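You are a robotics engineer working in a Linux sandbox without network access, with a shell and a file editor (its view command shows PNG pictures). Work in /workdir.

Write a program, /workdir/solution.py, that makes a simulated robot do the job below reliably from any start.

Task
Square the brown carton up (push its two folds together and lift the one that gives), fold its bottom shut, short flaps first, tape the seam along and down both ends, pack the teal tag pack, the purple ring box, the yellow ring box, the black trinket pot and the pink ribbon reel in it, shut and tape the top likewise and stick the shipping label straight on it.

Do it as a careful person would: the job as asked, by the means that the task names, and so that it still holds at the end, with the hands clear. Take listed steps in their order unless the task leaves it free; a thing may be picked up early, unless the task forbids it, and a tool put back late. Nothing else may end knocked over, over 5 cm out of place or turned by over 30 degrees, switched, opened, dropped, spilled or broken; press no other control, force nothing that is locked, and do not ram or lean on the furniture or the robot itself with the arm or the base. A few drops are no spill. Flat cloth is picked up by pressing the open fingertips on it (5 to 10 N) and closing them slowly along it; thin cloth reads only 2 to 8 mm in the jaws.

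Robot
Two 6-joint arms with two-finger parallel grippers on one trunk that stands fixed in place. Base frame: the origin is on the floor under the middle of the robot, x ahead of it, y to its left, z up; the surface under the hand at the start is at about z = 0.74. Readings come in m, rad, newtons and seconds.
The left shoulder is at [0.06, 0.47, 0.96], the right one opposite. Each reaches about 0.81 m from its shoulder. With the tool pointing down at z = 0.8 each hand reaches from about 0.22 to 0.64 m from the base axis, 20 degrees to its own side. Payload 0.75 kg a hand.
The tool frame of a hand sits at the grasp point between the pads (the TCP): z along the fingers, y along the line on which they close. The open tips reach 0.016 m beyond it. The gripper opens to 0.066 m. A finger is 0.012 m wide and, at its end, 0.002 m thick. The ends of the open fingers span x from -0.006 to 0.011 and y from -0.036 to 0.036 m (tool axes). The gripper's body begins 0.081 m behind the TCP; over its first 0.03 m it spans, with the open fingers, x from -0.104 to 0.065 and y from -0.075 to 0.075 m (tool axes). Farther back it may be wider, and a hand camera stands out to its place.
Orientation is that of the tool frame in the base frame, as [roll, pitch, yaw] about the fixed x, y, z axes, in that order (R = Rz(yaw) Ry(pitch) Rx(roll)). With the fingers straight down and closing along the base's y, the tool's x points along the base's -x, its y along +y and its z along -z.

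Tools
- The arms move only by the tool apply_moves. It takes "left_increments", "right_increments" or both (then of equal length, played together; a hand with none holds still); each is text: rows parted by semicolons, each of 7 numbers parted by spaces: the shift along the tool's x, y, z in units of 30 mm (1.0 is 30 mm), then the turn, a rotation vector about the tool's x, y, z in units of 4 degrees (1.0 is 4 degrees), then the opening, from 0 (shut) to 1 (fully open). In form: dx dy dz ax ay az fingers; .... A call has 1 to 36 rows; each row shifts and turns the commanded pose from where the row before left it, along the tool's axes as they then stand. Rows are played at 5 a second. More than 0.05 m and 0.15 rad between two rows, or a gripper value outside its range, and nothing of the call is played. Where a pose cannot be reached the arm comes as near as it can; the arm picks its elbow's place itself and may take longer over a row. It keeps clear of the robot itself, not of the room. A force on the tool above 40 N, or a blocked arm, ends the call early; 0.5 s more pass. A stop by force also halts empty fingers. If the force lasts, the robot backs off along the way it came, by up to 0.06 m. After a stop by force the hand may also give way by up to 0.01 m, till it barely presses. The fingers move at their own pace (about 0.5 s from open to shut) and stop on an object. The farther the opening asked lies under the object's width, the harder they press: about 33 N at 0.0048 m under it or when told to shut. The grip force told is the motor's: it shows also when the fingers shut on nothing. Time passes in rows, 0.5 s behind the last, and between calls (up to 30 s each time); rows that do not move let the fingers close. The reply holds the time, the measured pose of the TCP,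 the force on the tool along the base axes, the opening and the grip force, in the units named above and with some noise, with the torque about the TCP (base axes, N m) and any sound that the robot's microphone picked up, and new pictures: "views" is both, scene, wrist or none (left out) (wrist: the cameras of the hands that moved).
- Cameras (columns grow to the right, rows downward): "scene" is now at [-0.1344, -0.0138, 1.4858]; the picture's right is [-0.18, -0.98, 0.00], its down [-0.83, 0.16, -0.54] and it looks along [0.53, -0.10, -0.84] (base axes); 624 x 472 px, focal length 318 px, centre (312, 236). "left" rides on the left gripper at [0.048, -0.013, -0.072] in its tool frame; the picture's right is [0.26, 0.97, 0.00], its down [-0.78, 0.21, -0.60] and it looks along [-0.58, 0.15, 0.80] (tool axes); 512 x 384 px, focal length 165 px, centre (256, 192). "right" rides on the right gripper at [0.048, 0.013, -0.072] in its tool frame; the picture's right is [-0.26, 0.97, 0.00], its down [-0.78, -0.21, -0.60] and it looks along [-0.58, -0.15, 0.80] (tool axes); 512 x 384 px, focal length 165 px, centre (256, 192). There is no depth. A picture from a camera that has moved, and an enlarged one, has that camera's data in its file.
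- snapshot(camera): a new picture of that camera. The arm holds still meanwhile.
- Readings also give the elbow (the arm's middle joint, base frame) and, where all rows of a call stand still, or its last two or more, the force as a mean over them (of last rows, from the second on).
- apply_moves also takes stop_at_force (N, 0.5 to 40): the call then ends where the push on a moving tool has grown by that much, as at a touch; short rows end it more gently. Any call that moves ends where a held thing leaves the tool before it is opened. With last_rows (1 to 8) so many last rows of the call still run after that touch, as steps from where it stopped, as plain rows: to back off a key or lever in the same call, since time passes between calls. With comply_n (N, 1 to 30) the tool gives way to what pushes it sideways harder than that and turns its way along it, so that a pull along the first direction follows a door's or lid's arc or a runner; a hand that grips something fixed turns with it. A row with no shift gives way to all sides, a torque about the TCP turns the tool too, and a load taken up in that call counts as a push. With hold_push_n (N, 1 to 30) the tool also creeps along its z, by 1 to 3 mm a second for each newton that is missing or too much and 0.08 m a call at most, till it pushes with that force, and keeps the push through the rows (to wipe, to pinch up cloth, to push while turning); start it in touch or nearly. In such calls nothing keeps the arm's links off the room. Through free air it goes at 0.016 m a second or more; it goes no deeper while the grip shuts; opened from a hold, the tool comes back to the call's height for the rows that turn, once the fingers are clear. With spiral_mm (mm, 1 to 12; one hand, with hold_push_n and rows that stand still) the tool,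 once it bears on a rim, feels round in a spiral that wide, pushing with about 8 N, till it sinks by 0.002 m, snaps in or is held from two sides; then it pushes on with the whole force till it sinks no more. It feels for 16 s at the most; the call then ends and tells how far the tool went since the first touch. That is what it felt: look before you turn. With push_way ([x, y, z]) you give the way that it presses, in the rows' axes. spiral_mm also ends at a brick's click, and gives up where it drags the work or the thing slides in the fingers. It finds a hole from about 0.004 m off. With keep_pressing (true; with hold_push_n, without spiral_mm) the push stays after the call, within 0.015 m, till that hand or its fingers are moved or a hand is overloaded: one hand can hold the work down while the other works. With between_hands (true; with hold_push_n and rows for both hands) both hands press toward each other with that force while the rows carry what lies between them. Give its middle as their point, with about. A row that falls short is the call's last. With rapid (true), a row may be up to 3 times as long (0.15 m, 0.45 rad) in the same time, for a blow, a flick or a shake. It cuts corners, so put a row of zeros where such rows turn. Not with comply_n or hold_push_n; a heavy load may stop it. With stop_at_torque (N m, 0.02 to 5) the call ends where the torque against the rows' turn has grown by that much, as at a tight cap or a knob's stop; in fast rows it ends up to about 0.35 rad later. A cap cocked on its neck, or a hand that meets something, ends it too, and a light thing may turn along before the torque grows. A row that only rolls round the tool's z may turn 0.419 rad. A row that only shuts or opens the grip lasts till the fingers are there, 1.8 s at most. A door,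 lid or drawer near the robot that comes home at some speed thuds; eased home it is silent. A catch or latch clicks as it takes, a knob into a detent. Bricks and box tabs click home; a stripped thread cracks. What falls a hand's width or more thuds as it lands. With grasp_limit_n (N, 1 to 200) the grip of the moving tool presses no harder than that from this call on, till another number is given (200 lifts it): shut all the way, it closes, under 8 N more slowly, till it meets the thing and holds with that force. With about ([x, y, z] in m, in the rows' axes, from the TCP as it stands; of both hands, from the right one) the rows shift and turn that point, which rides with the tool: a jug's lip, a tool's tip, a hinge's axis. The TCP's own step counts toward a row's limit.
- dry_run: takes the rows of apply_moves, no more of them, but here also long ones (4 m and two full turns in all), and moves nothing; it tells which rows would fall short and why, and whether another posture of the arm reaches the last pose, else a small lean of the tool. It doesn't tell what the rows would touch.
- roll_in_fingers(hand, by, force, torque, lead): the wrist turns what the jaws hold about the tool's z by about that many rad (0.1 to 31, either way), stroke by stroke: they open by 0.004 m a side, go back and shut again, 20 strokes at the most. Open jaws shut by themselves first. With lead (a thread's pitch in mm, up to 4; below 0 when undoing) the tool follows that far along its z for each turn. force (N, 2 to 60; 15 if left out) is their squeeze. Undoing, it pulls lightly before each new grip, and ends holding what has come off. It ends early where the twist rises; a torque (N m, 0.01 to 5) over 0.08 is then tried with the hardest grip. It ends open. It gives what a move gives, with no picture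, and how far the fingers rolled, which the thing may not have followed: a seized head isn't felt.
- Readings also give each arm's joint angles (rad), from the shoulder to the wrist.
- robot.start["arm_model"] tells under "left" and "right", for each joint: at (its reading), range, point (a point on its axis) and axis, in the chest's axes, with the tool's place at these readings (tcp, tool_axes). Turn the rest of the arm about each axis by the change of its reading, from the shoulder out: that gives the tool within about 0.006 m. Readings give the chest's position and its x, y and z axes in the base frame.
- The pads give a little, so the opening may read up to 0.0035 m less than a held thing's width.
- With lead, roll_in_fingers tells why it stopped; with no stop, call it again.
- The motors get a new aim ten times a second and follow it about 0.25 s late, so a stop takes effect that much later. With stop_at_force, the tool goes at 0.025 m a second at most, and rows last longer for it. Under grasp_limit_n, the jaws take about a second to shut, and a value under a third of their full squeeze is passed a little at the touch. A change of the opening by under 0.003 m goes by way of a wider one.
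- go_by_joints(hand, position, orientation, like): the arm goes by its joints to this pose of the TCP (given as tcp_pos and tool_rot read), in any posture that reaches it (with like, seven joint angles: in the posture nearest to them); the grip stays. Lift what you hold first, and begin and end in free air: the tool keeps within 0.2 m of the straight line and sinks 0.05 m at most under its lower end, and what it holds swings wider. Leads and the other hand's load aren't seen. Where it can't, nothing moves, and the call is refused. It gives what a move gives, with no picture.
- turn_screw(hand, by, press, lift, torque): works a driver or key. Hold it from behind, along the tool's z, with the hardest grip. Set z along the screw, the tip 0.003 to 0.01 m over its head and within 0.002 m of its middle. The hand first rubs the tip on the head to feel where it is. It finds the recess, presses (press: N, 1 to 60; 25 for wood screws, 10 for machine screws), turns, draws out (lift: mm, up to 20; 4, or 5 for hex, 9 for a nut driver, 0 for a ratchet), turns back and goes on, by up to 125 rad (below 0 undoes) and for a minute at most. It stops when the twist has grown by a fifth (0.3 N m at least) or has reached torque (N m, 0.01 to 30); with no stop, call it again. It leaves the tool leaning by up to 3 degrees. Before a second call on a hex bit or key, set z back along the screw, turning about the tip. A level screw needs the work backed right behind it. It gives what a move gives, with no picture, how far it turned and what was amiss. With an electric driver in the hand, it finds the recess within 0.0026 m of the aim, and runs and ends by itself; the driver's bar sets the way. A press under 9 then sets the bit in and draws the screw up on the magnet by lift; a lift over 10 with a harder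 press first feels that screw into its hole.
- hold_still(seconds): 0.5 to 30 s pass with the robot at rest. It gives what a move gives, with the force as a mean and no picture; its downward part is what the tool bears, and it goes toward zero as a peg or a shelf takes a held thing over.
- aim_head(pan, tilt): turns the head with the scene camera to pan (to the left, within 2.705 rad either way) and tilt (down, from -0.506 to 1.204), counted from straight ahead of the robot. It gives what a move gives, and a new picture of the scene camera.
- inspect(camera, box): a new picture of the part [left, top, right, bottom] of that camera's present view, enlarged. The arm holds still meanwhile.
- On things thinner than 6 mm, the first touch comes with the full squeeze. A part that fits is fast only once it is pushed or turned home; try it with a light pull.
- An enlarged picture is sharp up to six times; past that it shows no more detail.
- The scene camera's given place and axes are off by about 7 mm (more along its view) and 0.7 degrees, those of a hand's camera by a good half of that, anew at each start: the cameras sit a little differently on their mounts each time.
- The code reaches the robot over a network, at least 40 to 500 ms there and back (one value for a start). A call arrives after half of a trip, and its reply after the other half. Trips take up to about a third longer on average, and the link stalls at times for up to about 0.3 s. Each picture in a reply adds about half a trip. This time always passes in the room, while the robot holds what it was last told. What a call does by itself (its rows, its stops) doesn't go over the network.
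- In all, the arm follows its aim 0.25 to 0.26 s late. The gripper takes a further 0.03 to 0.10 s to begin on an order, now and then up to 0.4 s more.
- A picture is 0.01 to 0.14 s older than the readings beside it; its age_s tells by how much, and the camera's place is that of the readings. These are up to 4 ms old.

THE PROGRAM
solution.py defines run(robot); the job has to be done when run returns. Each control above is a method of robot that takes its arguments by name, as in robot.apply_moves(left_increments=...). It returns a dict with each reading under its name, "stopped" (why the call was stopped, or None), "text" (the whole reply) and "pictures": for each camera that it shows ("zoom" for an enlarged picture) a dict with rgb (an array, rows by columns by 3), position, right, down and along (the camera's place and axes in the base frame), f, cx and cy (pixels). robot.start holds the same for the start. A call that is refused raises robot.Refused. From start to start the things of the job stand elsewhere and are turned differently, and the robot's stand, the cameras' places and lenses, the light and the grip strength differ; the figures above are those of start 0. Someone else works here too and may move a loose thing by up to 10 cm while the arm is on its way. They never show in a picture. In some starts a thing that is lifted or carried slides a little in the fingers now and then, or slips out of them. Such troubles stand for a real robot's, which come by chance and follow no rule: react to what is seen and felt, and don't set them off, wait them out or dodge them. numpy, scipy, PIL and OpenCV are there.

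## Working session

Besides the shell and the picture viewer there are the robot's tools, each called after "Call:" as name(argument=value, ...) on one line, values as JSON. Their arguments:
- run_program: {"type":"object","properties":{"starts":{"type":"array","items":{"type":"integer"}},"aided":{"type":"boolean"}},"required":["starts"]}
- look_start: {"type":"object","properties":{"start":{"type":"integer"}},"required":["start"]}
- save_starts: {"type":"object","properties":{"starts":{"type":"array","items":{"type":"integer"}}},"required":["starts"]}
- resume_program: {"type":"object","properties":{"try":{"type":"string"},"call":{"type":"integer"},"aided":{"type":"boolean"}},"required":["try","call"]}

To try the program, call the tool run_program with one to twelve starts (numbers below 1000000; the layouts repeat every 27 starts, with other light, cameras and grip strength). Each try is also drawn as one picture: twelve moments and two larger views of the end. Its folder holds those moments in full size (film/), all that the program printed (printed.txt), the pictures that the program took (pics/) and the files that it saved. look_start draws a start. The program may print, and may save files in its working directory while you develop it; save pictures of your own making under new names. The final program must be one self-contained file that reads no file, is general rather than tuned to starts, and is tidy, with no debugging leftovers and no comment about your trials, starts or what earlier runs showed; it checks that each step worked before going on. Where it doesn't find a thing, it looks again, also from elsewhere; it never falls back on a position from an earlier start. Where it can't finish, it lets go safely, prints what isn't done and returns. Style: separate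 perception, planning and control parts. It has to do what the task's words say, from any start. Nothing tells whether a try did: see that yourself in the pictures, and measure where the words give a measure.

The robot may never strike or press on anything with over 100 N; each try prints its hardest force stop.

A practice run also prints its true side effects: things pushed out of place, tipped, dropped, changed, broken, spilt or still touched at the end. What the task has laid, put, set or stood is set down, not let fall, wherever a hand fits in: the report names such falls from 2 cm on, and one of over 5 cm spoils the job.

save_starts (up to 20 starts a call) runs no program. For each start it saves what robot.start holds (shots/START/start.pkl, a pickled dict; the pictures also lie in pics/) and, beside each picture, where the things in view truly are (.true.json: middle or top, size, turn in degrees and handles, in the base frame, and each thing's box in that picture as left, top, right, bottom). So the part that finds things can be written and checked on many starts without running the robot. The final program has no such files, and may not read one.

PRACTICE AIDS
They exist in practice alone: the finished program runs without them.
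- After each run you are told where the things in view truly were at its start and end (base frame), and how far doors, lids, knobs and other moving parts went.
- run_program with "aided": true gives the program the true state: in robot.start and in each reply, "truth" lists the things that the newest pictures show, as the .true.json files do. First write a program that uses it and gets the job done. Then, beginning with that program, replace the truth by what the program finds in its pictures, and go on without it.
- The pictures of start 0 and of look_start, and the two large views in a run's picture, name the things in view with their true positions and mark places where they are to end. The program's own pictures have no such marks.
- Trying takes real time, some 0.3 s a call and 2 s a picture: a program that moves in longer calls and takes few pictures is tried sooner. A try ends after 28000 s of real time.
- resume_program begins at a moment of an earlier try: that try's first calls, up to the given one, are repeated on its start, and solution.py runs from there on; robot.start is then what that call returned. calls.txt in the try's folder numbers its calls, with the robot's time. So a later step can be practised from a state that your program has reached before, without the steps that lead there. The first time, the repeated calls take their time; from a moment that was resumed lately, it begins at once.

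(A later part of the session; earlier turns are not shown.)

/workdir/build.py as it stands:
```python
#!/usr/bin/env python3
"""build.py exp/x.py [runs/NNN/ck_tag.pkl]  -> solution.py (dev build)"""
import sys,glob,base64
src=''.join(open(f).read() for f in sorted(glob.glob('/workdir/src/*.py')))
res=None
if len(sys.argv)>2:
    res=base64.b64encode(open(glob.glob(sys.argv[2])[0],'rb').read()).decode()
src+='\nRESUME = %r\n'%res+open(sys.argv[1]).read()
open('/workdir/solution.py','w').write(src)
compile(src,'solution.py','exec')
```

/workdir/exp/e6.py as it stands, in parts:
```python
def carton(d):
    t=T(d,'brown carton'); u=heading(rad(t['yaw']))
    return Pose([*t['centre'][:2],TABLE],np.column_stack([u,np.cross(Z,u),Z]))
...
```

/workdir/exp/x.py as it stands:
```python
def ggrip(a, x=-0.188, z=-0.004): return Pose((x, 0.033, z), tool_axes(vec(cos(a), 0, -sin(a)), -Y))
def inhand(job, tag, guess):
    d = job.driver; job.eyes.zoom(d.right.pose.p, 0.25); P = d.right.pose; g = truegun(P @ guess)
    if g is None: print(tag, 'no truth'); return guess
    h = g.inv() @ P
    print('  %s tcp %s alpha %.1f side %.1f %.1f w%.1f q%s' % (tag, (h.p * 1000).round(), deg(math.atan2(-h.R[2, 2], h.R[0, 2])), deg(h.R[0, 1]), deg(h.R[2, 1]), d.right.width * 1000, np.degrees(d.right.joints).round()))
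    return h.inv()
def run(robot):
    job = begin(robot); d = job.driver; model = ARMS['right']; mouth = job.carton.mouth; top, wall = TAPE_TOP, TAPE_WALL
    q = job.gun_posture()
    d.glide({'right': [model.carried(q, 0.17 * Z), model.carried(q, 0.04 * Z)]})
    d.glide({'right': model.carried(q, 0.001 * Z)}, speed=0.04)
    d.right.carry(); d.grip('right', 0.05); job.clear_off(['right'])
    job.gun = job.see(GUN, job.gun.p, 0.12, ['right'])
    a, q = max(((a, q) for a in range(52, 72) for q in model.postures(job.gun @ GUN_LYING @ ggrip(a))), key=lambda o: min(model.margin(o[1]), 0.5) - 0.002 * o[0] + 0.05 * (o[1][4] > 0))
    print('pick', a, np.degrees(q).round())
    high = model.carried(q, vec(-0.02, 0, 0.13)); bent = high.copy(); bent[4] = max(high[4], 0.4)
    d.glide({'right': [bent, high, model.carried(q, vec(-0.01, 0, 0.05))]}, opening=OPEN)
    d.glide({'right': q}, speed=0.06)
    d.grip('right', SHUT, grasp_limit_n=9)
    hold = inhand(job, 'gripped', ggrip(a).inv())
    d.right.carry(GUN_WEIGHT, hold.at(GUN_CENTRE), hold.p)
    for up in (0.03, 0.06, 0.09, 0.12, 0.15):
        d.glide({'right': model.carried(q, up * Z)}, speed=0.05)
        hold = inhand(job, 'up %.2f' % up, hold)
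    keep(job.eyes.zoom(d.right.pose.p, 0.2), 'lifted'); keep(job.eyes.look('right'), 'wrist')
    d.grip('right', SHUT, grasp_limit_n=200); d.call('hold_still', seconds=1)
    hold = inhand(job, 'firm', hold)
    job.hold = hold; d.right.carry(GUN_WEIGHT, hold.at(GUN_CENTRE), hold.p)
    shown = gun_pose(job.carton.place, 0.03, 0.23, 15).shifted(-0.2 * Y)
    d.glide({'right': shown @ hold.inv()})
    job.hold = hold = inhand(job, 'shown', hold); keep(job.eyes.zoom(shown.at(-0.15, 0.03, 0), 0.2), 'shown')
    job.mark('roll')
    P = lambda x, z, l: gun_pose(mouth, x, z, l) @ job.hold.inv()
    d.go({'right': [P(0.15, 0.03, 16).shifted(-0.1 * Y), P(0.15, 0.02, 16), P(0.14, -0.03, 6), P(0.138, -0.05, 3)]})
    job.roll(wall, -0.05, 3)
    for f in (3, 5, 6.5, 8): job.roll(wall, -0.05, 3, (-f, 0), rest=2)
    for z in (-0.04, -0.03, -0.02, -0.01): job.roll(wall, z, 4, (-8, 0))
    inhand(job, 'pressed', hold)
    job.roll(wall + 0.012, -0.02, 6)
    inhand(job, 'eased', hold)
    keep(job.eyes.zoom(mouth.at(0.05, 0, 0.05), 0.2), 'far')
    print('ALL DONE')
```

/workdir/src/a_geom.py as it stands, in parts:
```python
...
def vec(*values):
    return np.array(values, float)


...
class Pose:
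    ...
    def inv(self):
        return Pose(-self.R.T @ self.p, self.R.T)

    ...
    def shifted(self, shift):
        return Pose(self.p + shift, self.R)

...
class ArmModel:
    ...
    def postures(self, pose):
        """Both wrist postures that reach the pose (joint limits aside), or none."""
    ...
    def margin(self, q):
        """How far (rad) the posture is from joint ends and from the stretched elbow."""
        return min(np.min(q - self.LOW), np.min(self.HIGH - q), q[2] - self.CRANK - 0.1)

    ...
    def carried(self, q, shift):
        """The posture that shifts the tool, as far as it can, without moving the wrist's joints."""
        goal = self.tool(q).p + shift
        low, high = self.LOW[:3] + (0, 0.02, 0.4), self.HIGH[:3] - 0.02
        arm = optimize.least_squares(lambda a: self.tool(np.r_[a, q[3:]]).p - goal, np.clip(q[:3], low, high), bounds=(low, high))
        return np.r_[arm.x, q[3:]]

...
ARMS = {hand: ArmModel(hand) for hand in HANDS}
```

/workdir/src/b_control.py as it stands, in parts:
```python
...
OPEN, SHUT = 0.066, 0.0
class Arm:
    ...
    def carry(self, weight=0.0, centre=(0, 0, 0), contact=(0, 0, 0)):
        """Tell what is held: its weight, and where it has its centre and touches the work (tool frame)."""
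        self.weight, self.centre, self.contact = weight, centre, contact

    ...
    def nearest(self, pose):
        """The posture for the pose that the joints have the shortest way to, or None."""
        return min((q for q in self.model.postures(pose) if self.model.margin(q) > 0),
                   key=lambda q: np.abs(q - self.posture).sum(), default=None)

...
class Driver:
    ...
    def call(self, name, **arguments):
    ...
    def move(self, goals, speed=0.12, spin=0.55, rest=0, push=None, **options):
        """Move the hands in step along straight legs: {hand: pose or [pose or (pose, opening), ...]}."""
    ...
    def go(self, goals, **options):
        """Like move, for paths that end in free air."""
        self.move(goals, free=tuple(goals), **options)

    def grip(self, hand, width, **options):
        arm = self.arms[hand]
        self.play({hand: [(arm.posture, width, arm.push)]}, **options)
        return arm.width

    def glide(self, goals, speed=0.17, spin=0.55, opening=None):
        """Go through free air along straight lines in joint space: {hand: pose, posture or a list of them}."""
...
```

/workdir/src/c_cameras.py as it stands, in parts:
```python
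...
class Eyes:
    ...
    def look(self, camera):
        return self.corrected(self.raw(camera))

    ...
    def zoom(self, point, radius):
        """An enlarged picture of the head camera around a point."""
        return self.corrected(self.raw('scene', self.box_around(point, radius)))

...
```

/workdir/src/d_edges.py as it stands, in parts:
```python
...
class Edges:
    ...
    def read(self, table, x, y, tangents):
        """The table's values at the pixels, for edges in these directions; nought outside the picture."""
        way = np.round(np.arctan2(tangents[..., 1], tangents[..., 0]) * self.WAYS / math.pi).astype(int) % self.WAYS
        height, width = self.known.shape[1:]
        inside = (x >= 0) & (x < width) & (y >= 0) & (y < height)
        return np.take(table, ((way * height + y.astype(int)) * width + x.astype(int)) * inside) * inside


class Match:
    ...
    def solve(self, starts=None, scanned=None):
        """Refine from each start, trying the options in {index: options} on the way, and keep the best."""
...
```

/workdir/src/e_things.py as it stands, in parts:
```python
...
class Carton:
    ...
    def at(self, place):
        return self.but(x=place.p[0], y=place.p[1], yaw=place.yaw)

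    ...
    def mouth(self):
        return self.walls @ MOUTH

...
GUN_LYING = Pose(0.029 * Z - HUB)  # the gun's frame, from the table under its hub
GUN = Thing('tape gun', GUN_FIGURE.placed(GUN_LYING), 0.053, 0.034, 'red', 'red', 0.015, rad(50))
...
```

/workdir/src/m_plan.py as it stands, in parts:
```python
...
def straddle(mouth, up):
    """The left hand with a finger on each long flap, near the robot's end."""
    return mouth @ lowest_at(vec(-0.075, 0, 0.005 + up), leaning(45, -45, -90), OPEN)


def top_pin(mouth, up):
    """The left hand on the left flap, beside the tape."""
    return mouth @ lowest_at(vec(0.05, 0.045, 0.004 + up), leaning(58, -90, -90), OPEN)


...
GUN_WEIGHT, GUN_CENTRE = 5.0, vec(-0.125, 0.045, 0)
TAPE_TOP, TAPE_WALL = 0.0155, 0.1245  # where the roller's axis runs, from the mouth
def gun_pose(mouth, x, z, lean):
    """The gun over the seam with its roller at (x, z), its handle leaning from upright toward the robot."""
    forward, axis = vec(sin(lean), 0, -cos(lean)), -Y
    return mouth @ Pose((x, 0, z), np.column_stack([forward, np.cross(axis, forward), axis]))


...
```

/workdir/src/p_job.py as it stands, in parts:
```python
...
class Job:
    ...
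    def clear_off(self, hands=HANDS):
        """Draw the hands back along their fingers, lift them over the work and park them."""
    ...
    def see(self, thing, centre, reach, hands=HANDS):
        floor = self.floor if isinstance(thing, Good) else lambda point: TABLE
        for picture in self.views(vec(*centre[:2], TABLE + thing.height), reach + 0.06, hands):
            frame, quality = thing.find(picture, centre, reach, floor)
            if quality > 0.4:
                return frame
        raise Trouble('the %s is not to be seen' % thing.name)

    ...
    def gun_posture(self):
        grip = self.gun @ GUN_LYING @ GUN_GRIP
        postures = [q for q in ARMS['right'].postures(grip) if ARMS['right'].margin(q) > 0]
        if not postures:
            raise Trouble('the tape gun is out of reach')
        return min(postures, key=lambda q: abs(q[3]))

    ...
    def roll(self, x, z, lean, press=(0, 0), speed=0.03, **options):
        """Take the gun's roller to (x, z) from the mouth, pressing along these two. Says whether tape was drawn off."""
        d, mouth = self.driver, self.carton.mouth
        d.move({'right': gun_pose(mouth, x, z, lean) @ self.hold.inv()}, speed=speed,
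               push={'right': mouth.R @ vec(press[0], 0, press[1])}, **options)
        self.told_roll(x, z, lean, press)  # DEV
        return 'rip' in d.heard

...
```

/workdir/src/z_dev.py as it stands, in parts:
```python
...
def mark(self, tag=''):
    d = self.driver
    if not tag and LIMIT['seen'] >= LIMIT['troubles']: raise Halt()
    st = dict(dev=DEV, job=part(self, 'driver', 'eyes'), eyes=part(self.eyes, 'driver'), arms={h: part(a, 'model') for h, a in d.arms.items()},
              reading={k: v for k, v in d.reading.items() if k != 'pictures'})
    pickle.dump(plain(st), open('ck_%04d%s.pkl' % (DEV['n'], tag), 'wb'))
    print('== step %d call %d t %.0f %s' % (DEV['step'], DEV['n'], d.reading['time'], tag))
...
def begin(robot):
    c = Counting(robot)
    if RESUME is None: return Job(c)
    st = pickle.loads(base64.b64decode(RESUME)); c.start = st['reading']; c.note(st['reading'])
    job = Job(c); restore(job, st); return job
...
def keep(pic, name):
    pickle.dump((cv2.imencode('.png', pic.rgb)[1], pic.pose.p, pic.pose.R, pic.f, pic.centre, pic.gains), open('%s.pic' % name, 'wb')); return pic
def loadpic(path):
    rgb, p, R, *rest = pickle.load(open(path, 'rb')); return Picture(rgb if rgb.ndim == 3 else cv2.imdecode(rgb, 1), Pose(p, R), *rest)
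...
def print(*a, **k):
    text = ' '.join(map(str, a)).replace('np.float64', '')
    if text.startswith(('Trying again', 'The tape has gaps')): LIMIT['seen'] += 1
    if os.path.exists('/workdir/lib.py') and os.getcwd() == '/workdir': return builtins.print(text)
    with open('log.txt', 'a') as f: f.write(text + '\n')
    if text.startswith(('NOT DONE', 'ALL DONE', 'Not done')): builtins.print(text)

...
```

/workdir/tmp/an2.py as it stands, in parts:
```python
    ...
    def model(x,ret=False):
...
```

View /workdir/tmp/m.png

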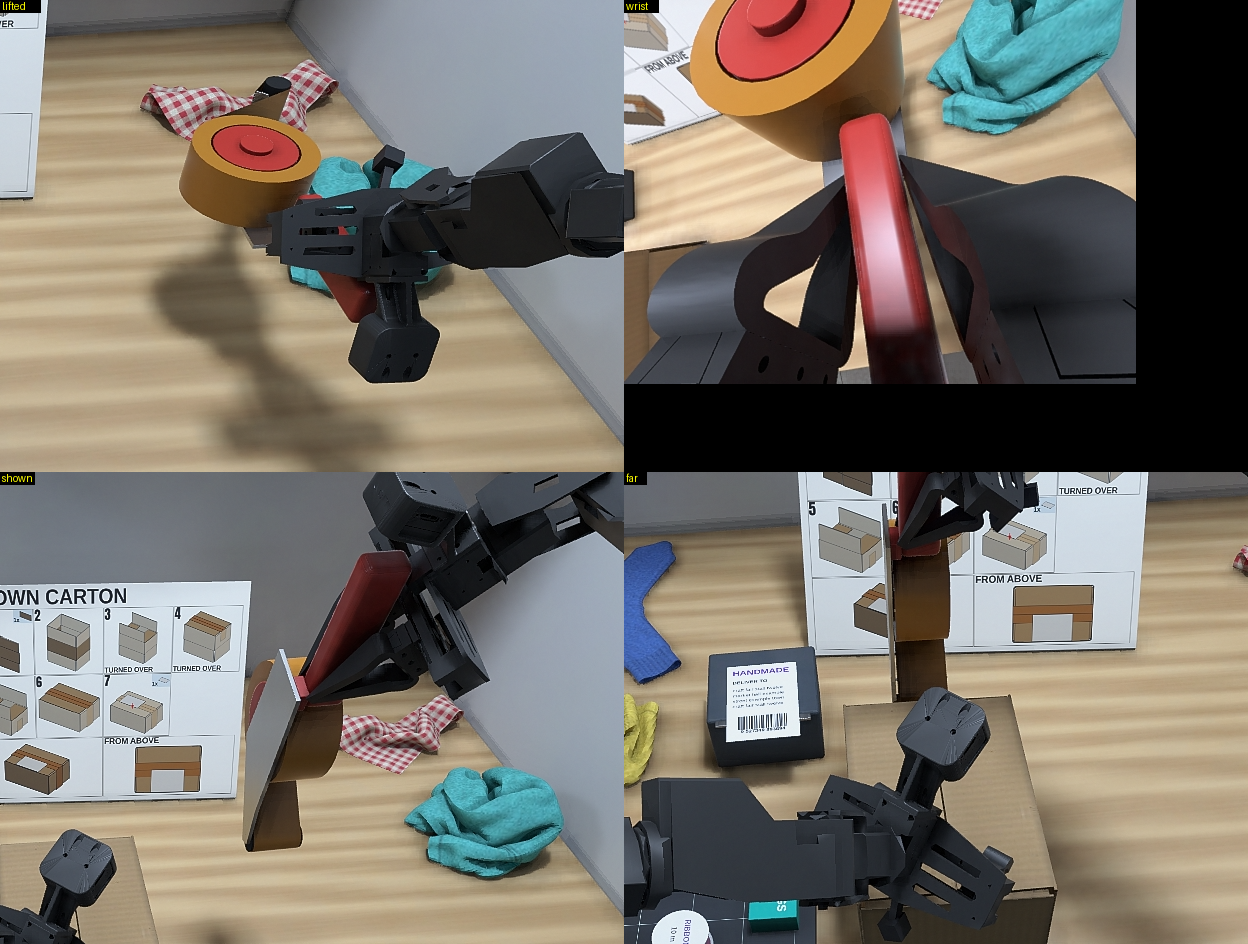

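```bash
cd /workdir && python3 - <<'EOF'
s=open('exp/x.py').read()
head=s[:s.index('def run(robot)')]
open('exp/gun_common.py','w').write(head)
open('exp/x.py','w').write(head+'''
def run(robot):
    job = begin(robot); d = job.driver; model = ARMS['right']; mouth = job.carton.mouth; top, wall = TAPE_TOP, TAPE_WALL
    hold = job.hold
    P = lambda x, z, l: gun_pose(mouth, x, z, l) @ job.hold.inv()
    d.go({'right': [P(0.15, 0.03, 16).shifted(-0.1 * Y), P(0.15, 0.02, 16), P(0.14, -0.03, 6), P(0.138, -0.05, 1)]})
    job.roll(wall, -0.045, 0)
    for f in (5, 8, 10, 12): job.roll(wall, -0.045, 0, (-f, 0), rest=2)
    for z in (-0.035, -0.025, -0.015, -0.005): job.roll(wall, z, 1, (-12, 0))
    inhand(job, 'pressed', hold)
    job.roll(wall + 0.003, -0.005, 5)
    for spot in ((wall + 0.001, top + 0.005, 13), (0.10, top + 0.008, 13)): job.roll(*spot)
    inhand(job, 'eased', hold)
    job.roll(0.10, top, 12, (0, -7), rest=1)
    job.roll(0.112, top, 12, (0, -7))
    for x in (0.09, 0.07, 0.05, 0.03): job.roll(x, top, 12 + 100 * (0.112 - x), (-1, -7))
    d.go({'left': [straddle(mouth, 0.05), straddle(mouth, 0.07).shifted(vec(-0.03, 0.12, 0))]})
    for x in (0.01, -0.01, -0.035): job.roll(x, top, 12 + 100 * (0.112 - x), (-1, -7))
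    d.glide({'left': d.left.nearest(top_pin(mouth, 0.07).shifted(0.05 * Y))})
    d.go({'left': top_pin(mouth, 0.02)})
    d.move({'left': top_pin(mouth, 0)}, speed=0.04, push={'left': -20 * Z})
    for x, l in ((-0.06, 33), (-0.08, 39), (-0.1, 45), (-0.12, 49)): job.roll(x, top, l, (-1, -7))
    inhand(job, 'top', hold); job.mark('edge')
    job.roll(-0.135, 0.008, 52, (-2, -4))
    job.roll(-0.13, -0.003, 57)
    for f in (3, 6, 8, 10): job.roll(-wall, -0.003, 57, (f, 0), rest=1)
    for z in (-0.015, -0.025, -0.035, -0.045): job.roll(-wall, z, 57, (10, -1))
    inhand(job, 'near', hold)
    for lean in (48, 42, 37, 33):
        job.roll(-wall, -0.048, lean, (4, 0))
        if 'snap' in d.heard: break
    job.roll(-0.15, -0.05, 45); job.roll(-0.165, -0.03, 52)
    d.go({'right': P(-0.165, -0.01, 55).shifted(-0.14 * Y)}, speed=0.05)
    inhand(job, 'off', hold)
    job.clear_off(['left'])
    keep(job.eyes.zoom(mouth.at(0, 0, -0.02), 0.16), 'far'); job.mark('taped')
    print('ALL DONE')
''')
EOF
./build.py exp/x.py runs/076_start2/ck_0249roll.pkl
```

```text
(no output)
```

Call:
resume_program(try="076_start2", call=249, aided=true)

```text
start 2: the program ran to its end; ended at 603 s after 56 calls; force stops 0; side effects: none; picture: runs/077_start2/film.png
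truly, at the start (base frame, m): teal tag pack middle [0.377, 0.068, 0.76], turned 177.0 degrees; brown carton inside top [0.423, -0.145, 0.818], turned -116.0 degrees; purple ring box middle [0.435, 0.236, 0.768], turned 177.0 degrees; yellow ring box middle [0.335, 0.241, 0.768], turned 177.0 degrees; black trinket pot middle [0.431, 0.149, 0.771], turned 177.0 degrees; pink ribbon reel middle [0.331, 0.154, 0.761], turned 177.0 degrees; shipping label middle [0.59, 0.075, 0.815], turned -90.0 degrees; brown carton front bottom flap middle [0.383, -0.126, 0.742], turned to 0.0 degrees (shut 90.0, open 0.0); brown carton back bottom flap middle [0.317, -0.261, 0.751], turned to 0.0 degrees (shut 90.0, open 0.0); brown carton left bottom flap middle [0.402, -0.096, 0.748], turned to 0.0 degrees (shut 90.0, open 0.0); brown carton back wall middle [0.393, -0.297, 0.751], turned to 178.0 degrees (shut 90.0, open 0.0); brown carton left wall middle [0.474, -0.131, 0.748], turned to 2.0 degrees (shut 90.0, open 0.0); brown carton front top flap middle [0.534, -0.199, 0.742], turned to 0.0 degrees (shut 90.0, open 0.0); brown carton left top flap middle [0.545, -0.166, 0.748], turned to 0.0 degrees (shut 90.0, open 0.0); brown carton back top flap middle [0.468, -0.334, 0.751], turned to 0.0 degrees (shut 90.0, open 0.0); black work board middle [0.381, 0.154, 0.744], turned 177.0 degrees
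truly, at the end (base frame, m): brown carton middle [0.37, -0.022, 0.861], turned 178.0 degrees; teal tag pack middle [0.377, 0.072, 0.76], turned 177.0 degrees; brown carton inside top [0.368, -0.098, 0.901], turned 178.0 degrees; purple ring box middle [0.435, 0.24, 0.768], turned 177.0 degrees; yellow ring box middle [0.336, 0.245, 0.768], turned 177.0 degrees; black trinket pot middle [0.431, 0.153, 0.771], turned 177.0 degrees; pink ribbon reel middle [0.331, 0.158, 0.761], turned 177.0 degrees; shipping label middle [0.59, 0.075, 0.815], turned -90.0 degrees; brown carton right wall middle [0.254, -0.094, 0.861], turned to 88.5 degrees (shut 90.0, open 0.0); brown carton right bottom flap middle [0.292, -0.096, 0.904], turned to 88.1 degrees (shut 90.0, open 0.0); brown carton back bottom flap middle [0.362, -0.146, 0.932], turned to 50.3 degrees (shut 90.0, open 0.0); brown carton right top flap middle [0.254, -0.094, 0.781], turned to -0.1 degrees (shut 90.0, open 0.0); brown carton back wall middle [0.361, -0.175, 0.861], turned to 91.5 degrees (shut 90.0, open 0.0); brown carton front bottom flap middle [0.369, -0.052, 0.93], turned to 53.0 degrees (shut 90.0, open 0.0); brown carton back top flap middle [0.361, -0.175, 0.778], turned to 0.7 degrees (shut 90.0, open 0.0); brown carton left bottom flap middle [0.439, -0.1, 0.904], turned to 88.2 degrees (shut 90.0, open 0.0)
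truly, parts that move: brown carton front bottom flap turns from 90 (shut) to 0 (open) degrees: 0 at the start, 0 to 90.3 on the way, 53 at the end; brown carton back bottom flap turns from 90 (shut) to 0 (open) degrees: 0 at the start, 0 to 90.3 on the way, 50.3 at the end; brown carton left bottom flap turns from 90 (shut) to 0 (open) degrees: 0 at the start, 0 to 90 on the way, 88.2 at the end; brown carton back wall turns from 90 (shut) to 0 (open) degrees: 178 at the start, 91.4 to 178 on the way, 91.5 at the end; brown carton left wall turns from 90 (shut) to 0 (open) degrees: 2 at the start, 2 to 2 on the way, 2 at the end; brown carton front top flap turns from 90 (shut) to 0 (open) degrees: 0 at the start, 0 to 4.6 on the way, 4.6 at the end; brown carton left top flap turns from 90 (shut) to 0 (open) degrees: 0 at the start, -0.8 to 0 on the way, -0.7 at the end; brown carton back top flap turns from 90 (shut) to 0 (open) degrees: 0 at the start, 0 to 1 on the way, 0.7 at the end
ALL DONE
```

```bash
cd /workdir && cat runs/077_start2/log.txt; ./py <<'EOF'
for n in ('far',):
    cv2.imwrite('tmp/%s.png'%n, loadpic('runs/077_start2/%s.pic'%n).rgb[...,::-1])
EOF
```

```text
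  MISS right 0.584 [ 0.5319 -0.0863  1.0449] [ 0.4141 -0.47    1.4687]
   roll  124 -45  0 [0, 0] e[ 3  1 -6] None 0.2  F [-7.9 -4.1 -2.7] M [0.01, -0.04, 0.02] None
   roll  124 -45  0 [-5, 0] e[-16  13  -4] None 0.2  F [-1.  -1.2  1.2] M [-0.03, -0.08, 0.0] None
   roll  124 -45  0 [-8, 0] e[-30  19  -3] None 0.2  F [0.  0.  1.5] M [-0.01, -0.11, -0.01] None
   roll  124 -45  0 [-10, 0] e[-38  24  -5] None 0.2  F [3.  1.6 1.8] M [-0.05, -0.01, 0.07] None
   roll  124 -45  0 [-12, 0] e[-51  28  -5] None 0.2  F [-4.  -2.4 -0.8] M [-0.03, -0.06, 0.01] None
   roll  124 -35  1 [-12, 0] e[-54  26 -10] None 0.2  F [8.3 4.8 1.7] M [0.0, 0.03, 0.04] None
   roll  124 -25  1 [-12, 0] e[-51  28  -7] None 0.2  F [-6.4 -4.7 -2.6] M [0.07, -0.01, -0.02] None
   roll  124 -15  1 [-12, 0] e[-52  27  -5] None 0.2  F [-8.6 -5.8 -2.7] M [0.04, -0.06, 0.01] None
   roll  124  -5  1 [-12, 0] e[-52  27  -5] None 0.2  F [-7.7 -5.3 -3.4] M [0.08, -0.01, 0.03] None
pressed no truth
   roll  127  -5  5 [0, 0] e[  1   5 -10] None 0.2  F [8.6 5.5 3.8] M [-0.01, 0.09, 0.01] None
   roll  125  20 13 [0, 0] e[ 4  2 -8] None 0.2  F [6.5 4.5 2.8] M [0.0, 0.11, -0.02] None
   roll  100  23 13 [0, 0] e[ 6 -1 -6] None 0.2  F [6.1 4.2 2.5] M [-0.03, 0.05, 0.07] None
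eased no truth
   roll  100  15 12 [0, -7] e[ -1  -8 -22] None 0.2  F [-1.7 -0.2  0.4] M [0.07, 0.03, -0.07] None
   roll  112  15 12 [0, -7] e[ -2  -6 -20] None 0.2  F [-5.8 -3.8 -2.5] M [0.01, -0.04, -0.03] None
   roll   90  15 14 [-1, -7] e[ -3  -3 -21] None 0.2  F [6.1 3.4 1.5] M [-0.02, 0.01, 0.03] None
   roll   70  15 16 [-1, -7] e[ -5  -3 -21] None 0.2  F [4.3 3.7 2. ] M [-0.06, 0.0, 0.05] None
   roll   50  15 18 [-1, -7] e[ -6  -3 -20] None 0.2  F [4.5 3.2 1.5] M [-0.04, 0.04, 0.07] None
   roll   30  15 20 [-1, -7] e[ -6  -3 -17] None 0.2  F [3.7 1.9 2.4] M [-0.04, 0.06, 0.07] None
  MISS left 0.042 [0.2557 0.0333 0.997 ] [0.2549 0.0272 1.0386]
   roll   10  15 22 [-1, -7] e[ -8  -3 -17] None 0.2  F [2.6 4.1 1.5] M [-0.06, 0.04, 0.06] None
   roll  -10  15 24 [-1, -7] e[ -5  -5 -17] None 0.2  F [3.1 2.9 1.6] M [-0.08, 0.05, 0.04] None
   roll  -35  15 26 [-1, -7] e[ -4  -4 -16] None 0.2  F [3.1 3.  1.8] M [-0.06, 0.04, 0.04] None
   roll  -60  15 33 [-1, -7] e[ -5  -6 -16] None 0.2  F [1.8 2.5 1.8] M [0.01, 0.03, 0.01] None
   roll  -80  15 39 [-1, -7] e[ -4  -5 -15] None 0.2  F [1.  2.9 1.3] M [-0.03, 0.02, 0.05] None
   roll -100  15 45 [-1, -7] e[ -4  -4 -16] None 0.2  F [ 0.9 -0.1  2.4] M [-0.02, 0.03, 0.05] None
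   roll -120  15 49 [-1, -7] e[ -5  -4 -17] None 0.2  F [1.1 0.8 2.1] M [-0.01, 0.0, 0.06] None
top no truth
== step 3 call 284 t 569 edge
   roll -135   8 52 [-2, -4] e[ -3   1 -11] None 0.2  F [0.7 1.2 2.1] M [-0.04, 0.01, 0.07] None
   roll -130  -3 57 [0, 0] e[9 1 2] None 0.2  F [-0.4  0.5  1.9] M [-0.03, 0.03, 0.05] None
   roll -124  -3 57 [3, 0] e[17 -2  7] None 0.2  F [-1.3  2.8  0.9] M [-0.05, 0.06, 0.04] None
   roll -124  -3 57 [6, 0] e[24 -6  8] None 0.2  F [-1.7  3.9  0.8] M [0.03, 0.07, -0.02] None
   roll -124  -3 57 [8, 0] e[29 -9 11] None 0.2  F [-1.7  3.4 -0.7] M [0.06, 0.12, 0.02] None
   roll -124  -3 57 [10, 0] e[ 34 -10  13] None 0.2  F [-1.   2.9  0.1] M [0.0, 0.08, 0.04] None
   roll -124 -15 57 [10, -1] e[ 34 -13   9] None 0.2  F [-1.4  0.5  1.9] M [-0.06, -0.04, -0.04] None
   roll -124 -25 57 [10, -1] e[ 34 -13   9] None 0.2  F [-0.6  0.4  2. ] M [-0.02, -0.03, -0.06] None
   roll -124 -35 57 [10, -1] e[ 34 -13   8] None 0.2  F [-0.6 -0.4  2. ] M [-0.05, -0.04, -0.06] None
   roll -124 -45 57 [10, -1] e[ 35 -14   9] None 0.2  F [-1.   0.7  1.9] M [-0.06, -0.04, -0.05] None
near no truth
   roll -124 -48 48 [4, 0] e[20 -4  7] None 0.2  F [-0.7 -0.3 -3.3] M [0.02, -0.04, -0.03] None
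   roll -124 -48 42 [4, 0] e[20 -4  6] None 0.2  F [-0.5  1.2 -3.1] M [0.02, -0.03, -0.06] None
   roll -124 -48 37 [4, 0] e[21 -4  6] None 0.2  F [-0.5 -0.5 -2.3] M [-0.04, -0.06, -0.05] None
   roll -124 -48 33 [4, 0] e[21 -3  4] None 0.2  F [-0.2 -0.7 -2.1] M [0.01, -0.02, -0.03] None
   roll -150 -50 45 [0, 0] e[9 0 1] None 0.2  F [0.2 0.1 2.9] M [-0.03, 0.0, 0.04] None
   roll -165 -30 52 [0, 0] e[ 9 -1  1] None 0.2  F [ 1.8 -2.5  0.2] M [-0.05, 0.02, 0.06] None
off no truth
== step 3 call 305 t 603 taped
ALL DONE
```

View /workdir/tmp/far.png

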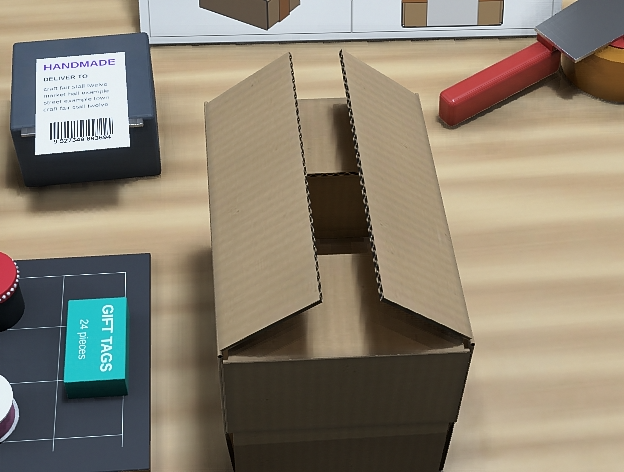

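```bash
cd /workdir && sed -n 215,256p runs/077_start2/calls.txt | cut -c1-200; echo; sed -n 215,256p runs/076_start2/calls.txt | cut -c1-200
```

```text
215 439.5 s snapshot
216 441.5 s apply_moves
217 442.7 s apply_moves
218 445.6 s apply_moves
219 451.8 s apply_moves
220 449.9 s inspect
221 453.6 s apply_moves
222 455.5 s apply_moves
223 456.9 s apply_moves
224 462.2 s apply_moves
225 462.3 s inspect
226 469.8 s apply_moves
227 470.6 s apply_moves
228 472.2 s apply_moves
229 476.1 s apply_moves
230 476.2 s inspect
231 477.8 s apply_moves
232 477.9 s inspect
233 479.3 s apply_moves
234 479.4 s inspect
235 481.0 s apply_moves
236 481.1 s inspect
237 482.6 s apply_moves
238 482.8 s inspect
239 484.3 s apply_moves
240 484.5 s inspect
241 484.7 s inspect
242 484.9 s snapshot
243 485.9 s apply_moves
244 487.5 s hold_still
245 487.6 s inspect
246 495.7 s apply_moves
247 496.4 s apply_moves
248 496.6 s inspect
249 496.8 s inspect
250 498.3 s apply_moves
251 506.2 s apply_moves
252 514.3 s apply_moves
253 520.0 s apply_moves
254 521.2 s apply_moves
255 522.5 s apply_moves
256 523.8 s apply_moves

215 439.5 s snapshot
216 441.5 s apply_moves
217 442.7 s apply_moves
218 445.6 s apply_moves
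219 451.8 s apply_moves
220 449.9 s inspect
221 457.1 s apply_moves
222 459.2 s apply_moves
223 460.1 s apply_moves
224 465.4 s apply_moves
225 465.5 s inspect
226 474.4 s apply_moves
227 475.8 s apply_moves
228 477.6 s apply_moves
229 480.9 s apply_moves
230 481.0 s inspect
231 482.6 s apply_moves
232 482.7 s inspect
233 484.1 s apply_moves
234 484.2 s inspect
235 485.8 s apply_moves
236 485.9 s inspect
237 487.4 s apply_moves
238 487.6 s inspect
239 489.1 s apply_moves
240 489.2 s inspect
241 489.5 s inspect
242 489.7 s snapshot
243 491.1 s apply_moves
244 492.8 s hold_still
245 492.9 s inspect
246 500.9 s apply_moves
247 503.0 s apply_moves
248 503.1 s inspect
249 503.4 s inspect
250 507.4 s apply_moves
251 508.6 s apply_moves
252 509.9 s apply_moves
253 511.2 s apply_moves
254 512.4 s apply_moves
255 513.7 s apply_moves
256 514.8 s apply_moves
```

View /workdir/runs/077_start2/film.png

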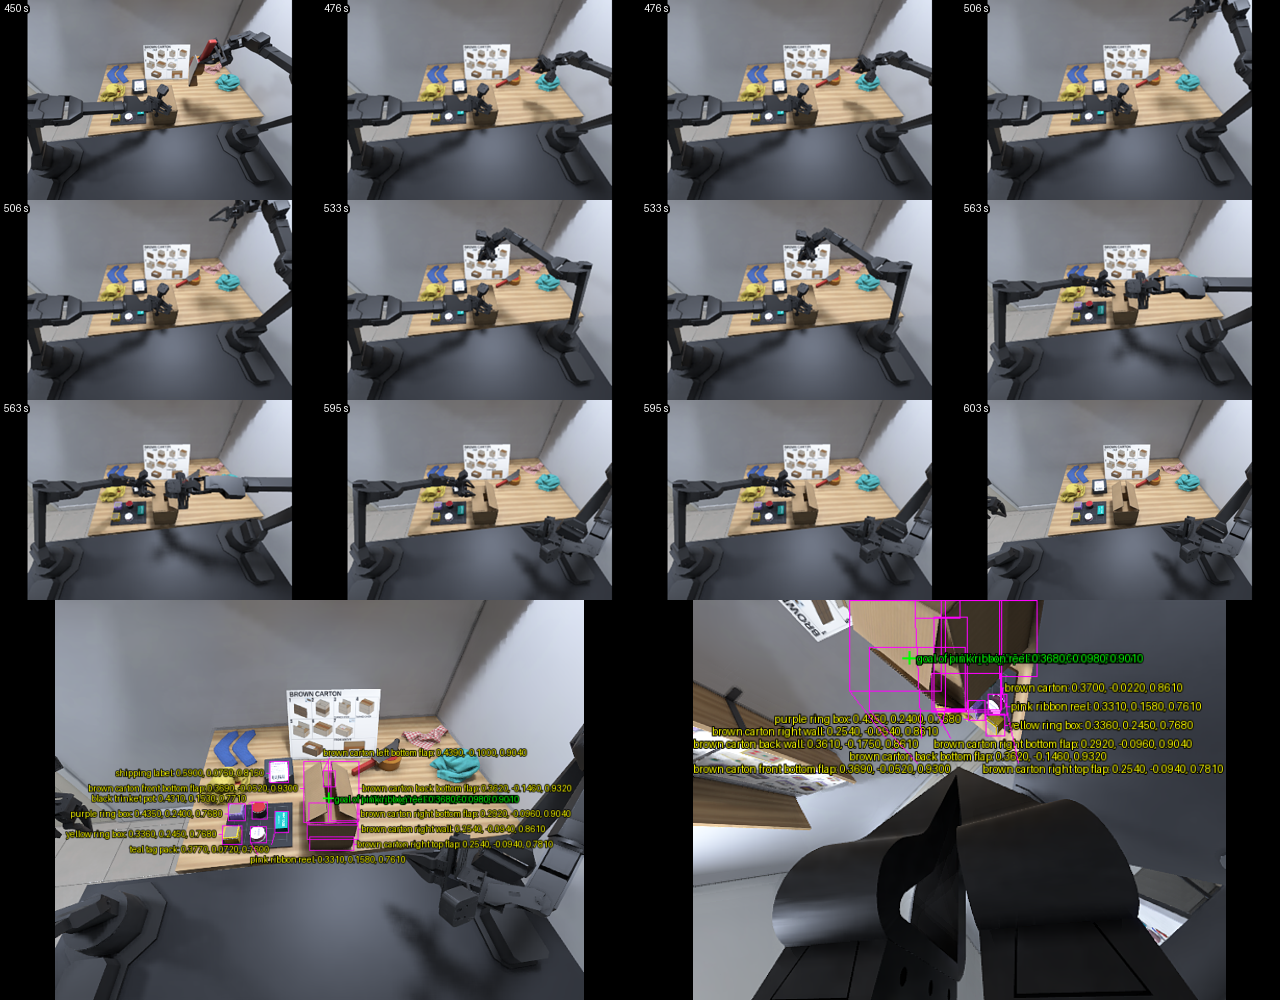

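```bash
cd /workdir && ls runs/077_start2 runs/077_start2/film
python3 - <<'EOF'
head=open('exp/gun_common.py').read().replace('z=-0.004','z=0.003')
open('exp/gun_common.py','w').write(head)
s=open('exp/x.py').read()
body=s[s.index("    P = lambda x, z, l"):]
open('exp/x.py','w').write(head+'''
def run(robot):
    job = begin(robot); d = job.driver; model = ARMS['right']; mouth = job.carton.mouth; top, wall = TAPE_TOP, TAPE_WALL
    q = job.gun_posture()
    d.glide({'right': [model.carried(q, 0.17 * Z), model.carried(q, 0.04 * Z)]})
    d.glide({'right': model.carried(q, 0.001 * Z)}, speed=0.04)
    d.right.carry(); d.grip('right', 0.05); job.clear_off(['right'])
    job.gun = job.see(GUN, job.gun.p, 0.12, ['right'])
    a, q = max(((a, q) for a in range(52, 72) for q in model.postures(job.gun @ GUN_LYING @ ggrip(a))), key=lambda o: min(model.margin(o[1]), 0.5) - 0.002 * o[0] + 0.05 * (o[1][4] > 0))
    print('pick', a, np.degrees(q).round())
    high = model.carried(q, vec(-0.02, 0, 0.13)); bent = high.copy(); bent[4] = max(high[4], 0.4)
    d.glide({'right': [bent, high, model.carried(q, vec(-0.01, 0, 0.05))]}, opening=OPEN)
    d.glide({'right': q}, speed=0.06)
    d.grip('right', SHUT, grasp_limit_n=9)
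    hold = inhand(job, 'gripped', ggrip(a).inv())
    d.right.carry(GUN_WEIGHT, hold.at(GUN_CENTRE), hold.p)
    for up in (0.06, 0.09, 0.12):
        d.glide({'right': model.carried(q, up * Z)}, speed=0.05)
        hold = inhand(job, 'up %.2f' % up, hold)
    d.grip('right', SHUT, grasp_limit_n=200); d.call('hold_still', seconds=1)
    hold = inhand(job, 'firm', hold); keep(job.eyes.look('right'), 'wrist')
    job.hold = hold; d.right.carry(GUN_WEIGHT, hold.at(GUN_CENTRE), hold.p)
    shown = gun_pose(job.carton.place, 0.03, 0.23, 15).shifted(-0.2 * Y)
    d.glide({'right': [model.carried(q, 0.17 * Z), model.solve(shown @ hold.inv())]})
    job.hold = hold = inhand(job, 'shown', hold); keep(job.eyes.zoom(shown.at(-0.15, 0.03, 0), 0.2), 'shown'); keep(job.eyes.look('right'), 'wrist2')
    job.mark('roll')
'''+body.replace("    inhand(job, 'pressed', hold)","    inhand(job, 'pressed', hold); keep(job.eyes.look('right'), 'wrist3')").replace("    inhand(job, 'near', hold)","    inhand(job, 'near', hold); keep(job.eyes.look('right'), 'wrist4')"))
EOF
./build.py exp/x.py runs/072_start2/ck_0220gun.pkl
```

```text
runs/077_start2:
calls.txt
ck_0284edge.pkl
ck_0305taped.pkl
far.pic
film
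film.png
log.txt
pics
printed.txt
solution.py

runs/077_start2/film:
00_450s.png
01_476s.png
02_476s.png
03_506s.png
04_506s.png
05_533s.png
06_533s.png
07_563s.png
08_563s.png
09_595s.png
10_595s.png
11_603s.png
```

Call:
resume_program(try="072_start2", call=220, aided=true)

```text
start 2: the program ran to its end; ended at 591 s after 81 calls; force stops 0; side effects: tape gun is still touched; picture: runs/078_start2/film.png
truly, at the start (base frame, m): teal tag pack middle [0.377, 0.068, 0.76], turned 177.0 degrees; brown carton inside top [0.423, -0.145, 0.818], turned -116.0 degrees; purple ring box middle [0.435, 0.236, 0.768], turned 177.0 degrees; yellow ring box middle [0.335, 0.241, 0.768], turned 177.0 degrees; black trinket pot middle [0.431, 0.149, 0.771], turned 177.0 degrees; pink ribbon reel middle [0.331, 0.154, 0.761], turned 177.0 degrees; shipping label middle [0.59, 0.075, 0.815], turned -90.0 degrees; brown carton front bottom flap middle [0.383, -0.126, 0.742], turned to 0.0 degrees (shut 90.0, open 0.0); brown carton back bottom flap middle [0.317, -0.261, 0.751], turned to 0.0 degrees (shut 90.0, open 0.0); brown carton left bottom flap middle [0.402, -0.096, 0.748], turned to 0.0 degrees (shut 90.0, open 0.0); brown carton back wall middle [0.393, -0.297, 0.751], turned to 178.0 degrees (shut 90.0, open 0.0); brown carton left wall middle [0.474, -0.131, 0.748], turned to 2.0 degrees (shut 90.0, open 0.0); brown carton front top flap middle [0.534, -0.199, 0.742], turned to 0.0 degrees (shut 90.0, open 0.0); brown carton left top flap middle [0.545, -0.166, 0.748], turned to 0.0 degrees (shut 90.0, open 0.0); brown carton back top flap middle [0.468, -0.334, 0.751], turned to 0.0 degrees (shut 90.0, open 0.0); black work board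 middle [0.381, 0.154, 0.744], turned 177.0 degrees
truly, at the end (base frame, m): brown carton middle [0.368, -0.019, 0.861], turned 179.0 degrees; teal tag pack middle [0.377, 0.072, 0.76], turned 177.0 degrees; brown carton inside top [0.367, -0.095, 0.901], turned 179.0 degrees; purple ring box middle [0.435, 0.24, 0.768], turned 177.0 degrees; yellow ring box middle [0.336, 0.245, 0.768], turned 177.0 degrees; black trinket pot middle [0.431, 0.153, 0.771], turned 177.0 degrees; pink ribbon reel middle [0.331, 0.158, 0.761], turned 177.0 degrees; shipping label middle [0.59, 0.075, 0.815], turned -90.0 degrees; red tape gun middle [0.122, -0.246, 1.004], turned -9.0 degrees; brown carton right wall middle [0.254, -0.094, 0.861], turned to 88.5 degrees (shut 90.0, open 0.0); brown carton right bottom flap middle [0.292, -0.095, 0.903], turned to 89.7 degrees (shut 90.0, open 0.0); brown carton back bottom flap middle [0.363, -0.134, 0.907], turned to 90.0 degrees (shut 90.0, open 0.0); brown carton right top flap middle [0.254, -0.094, 0.781], turned to -0.1 degrees (shut 90.0, open 0.0); brown carton back wall middle [0.363, -0.172, 0.861], turned to 91.5 degrees (shut 90.0, open 0.0); brown carton front bottom flap middle [0.368, -0.057, 0.907], turned to 90.0 degrees (shut 90.0, open 0.0); brown carton back top flap middle [0.363, -0.172, 0.778], turned to -0.1 degrees (shut 90.0, open 0.0)
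truly, parts that move: brown carton front bottom flap turns from 90 (shut) to 0 (open) degrees: 0 at the start, 0 to 90.3 on the way, 90 at the end; brown carton back bottom flap turns from 90 (shut) to 0 (open) degrees: 0 at the start, 0 to 90.3 on the way, 90 at the end; brown carton left bottom flap turns from 90 (shut) to 0 (open) degrees: 0 at the start, 0 to 90 on the way, 89.7 at the end; brown carton back wall turns from 90 (shut) to 0 (open) degrees: 178 at the start, 91.5 to 178 on the way, 91.5 at the end; brown carton left wall turns from 90 (shut) to 0 (open) degrees: 2 at the start, 2 to 88.4 on the way, 88.4 at the end; brown carton front top flap turns from 90 (shut) to 0 (open) degrees: 0 at the start, 0 to 0 on the way, 0 at the end; brown carton left top flap turns from 90 (shut) to 0 (open) degrees: 0 at the start, -0.8 to 0 on the way, -0.8 at the end; brown carton back top flap turns from 90 (shut) to 0 (open) degrees: 0 at the start, -0.4 to 0.3 on the way, -0.1 at the end
ALL DONE
```

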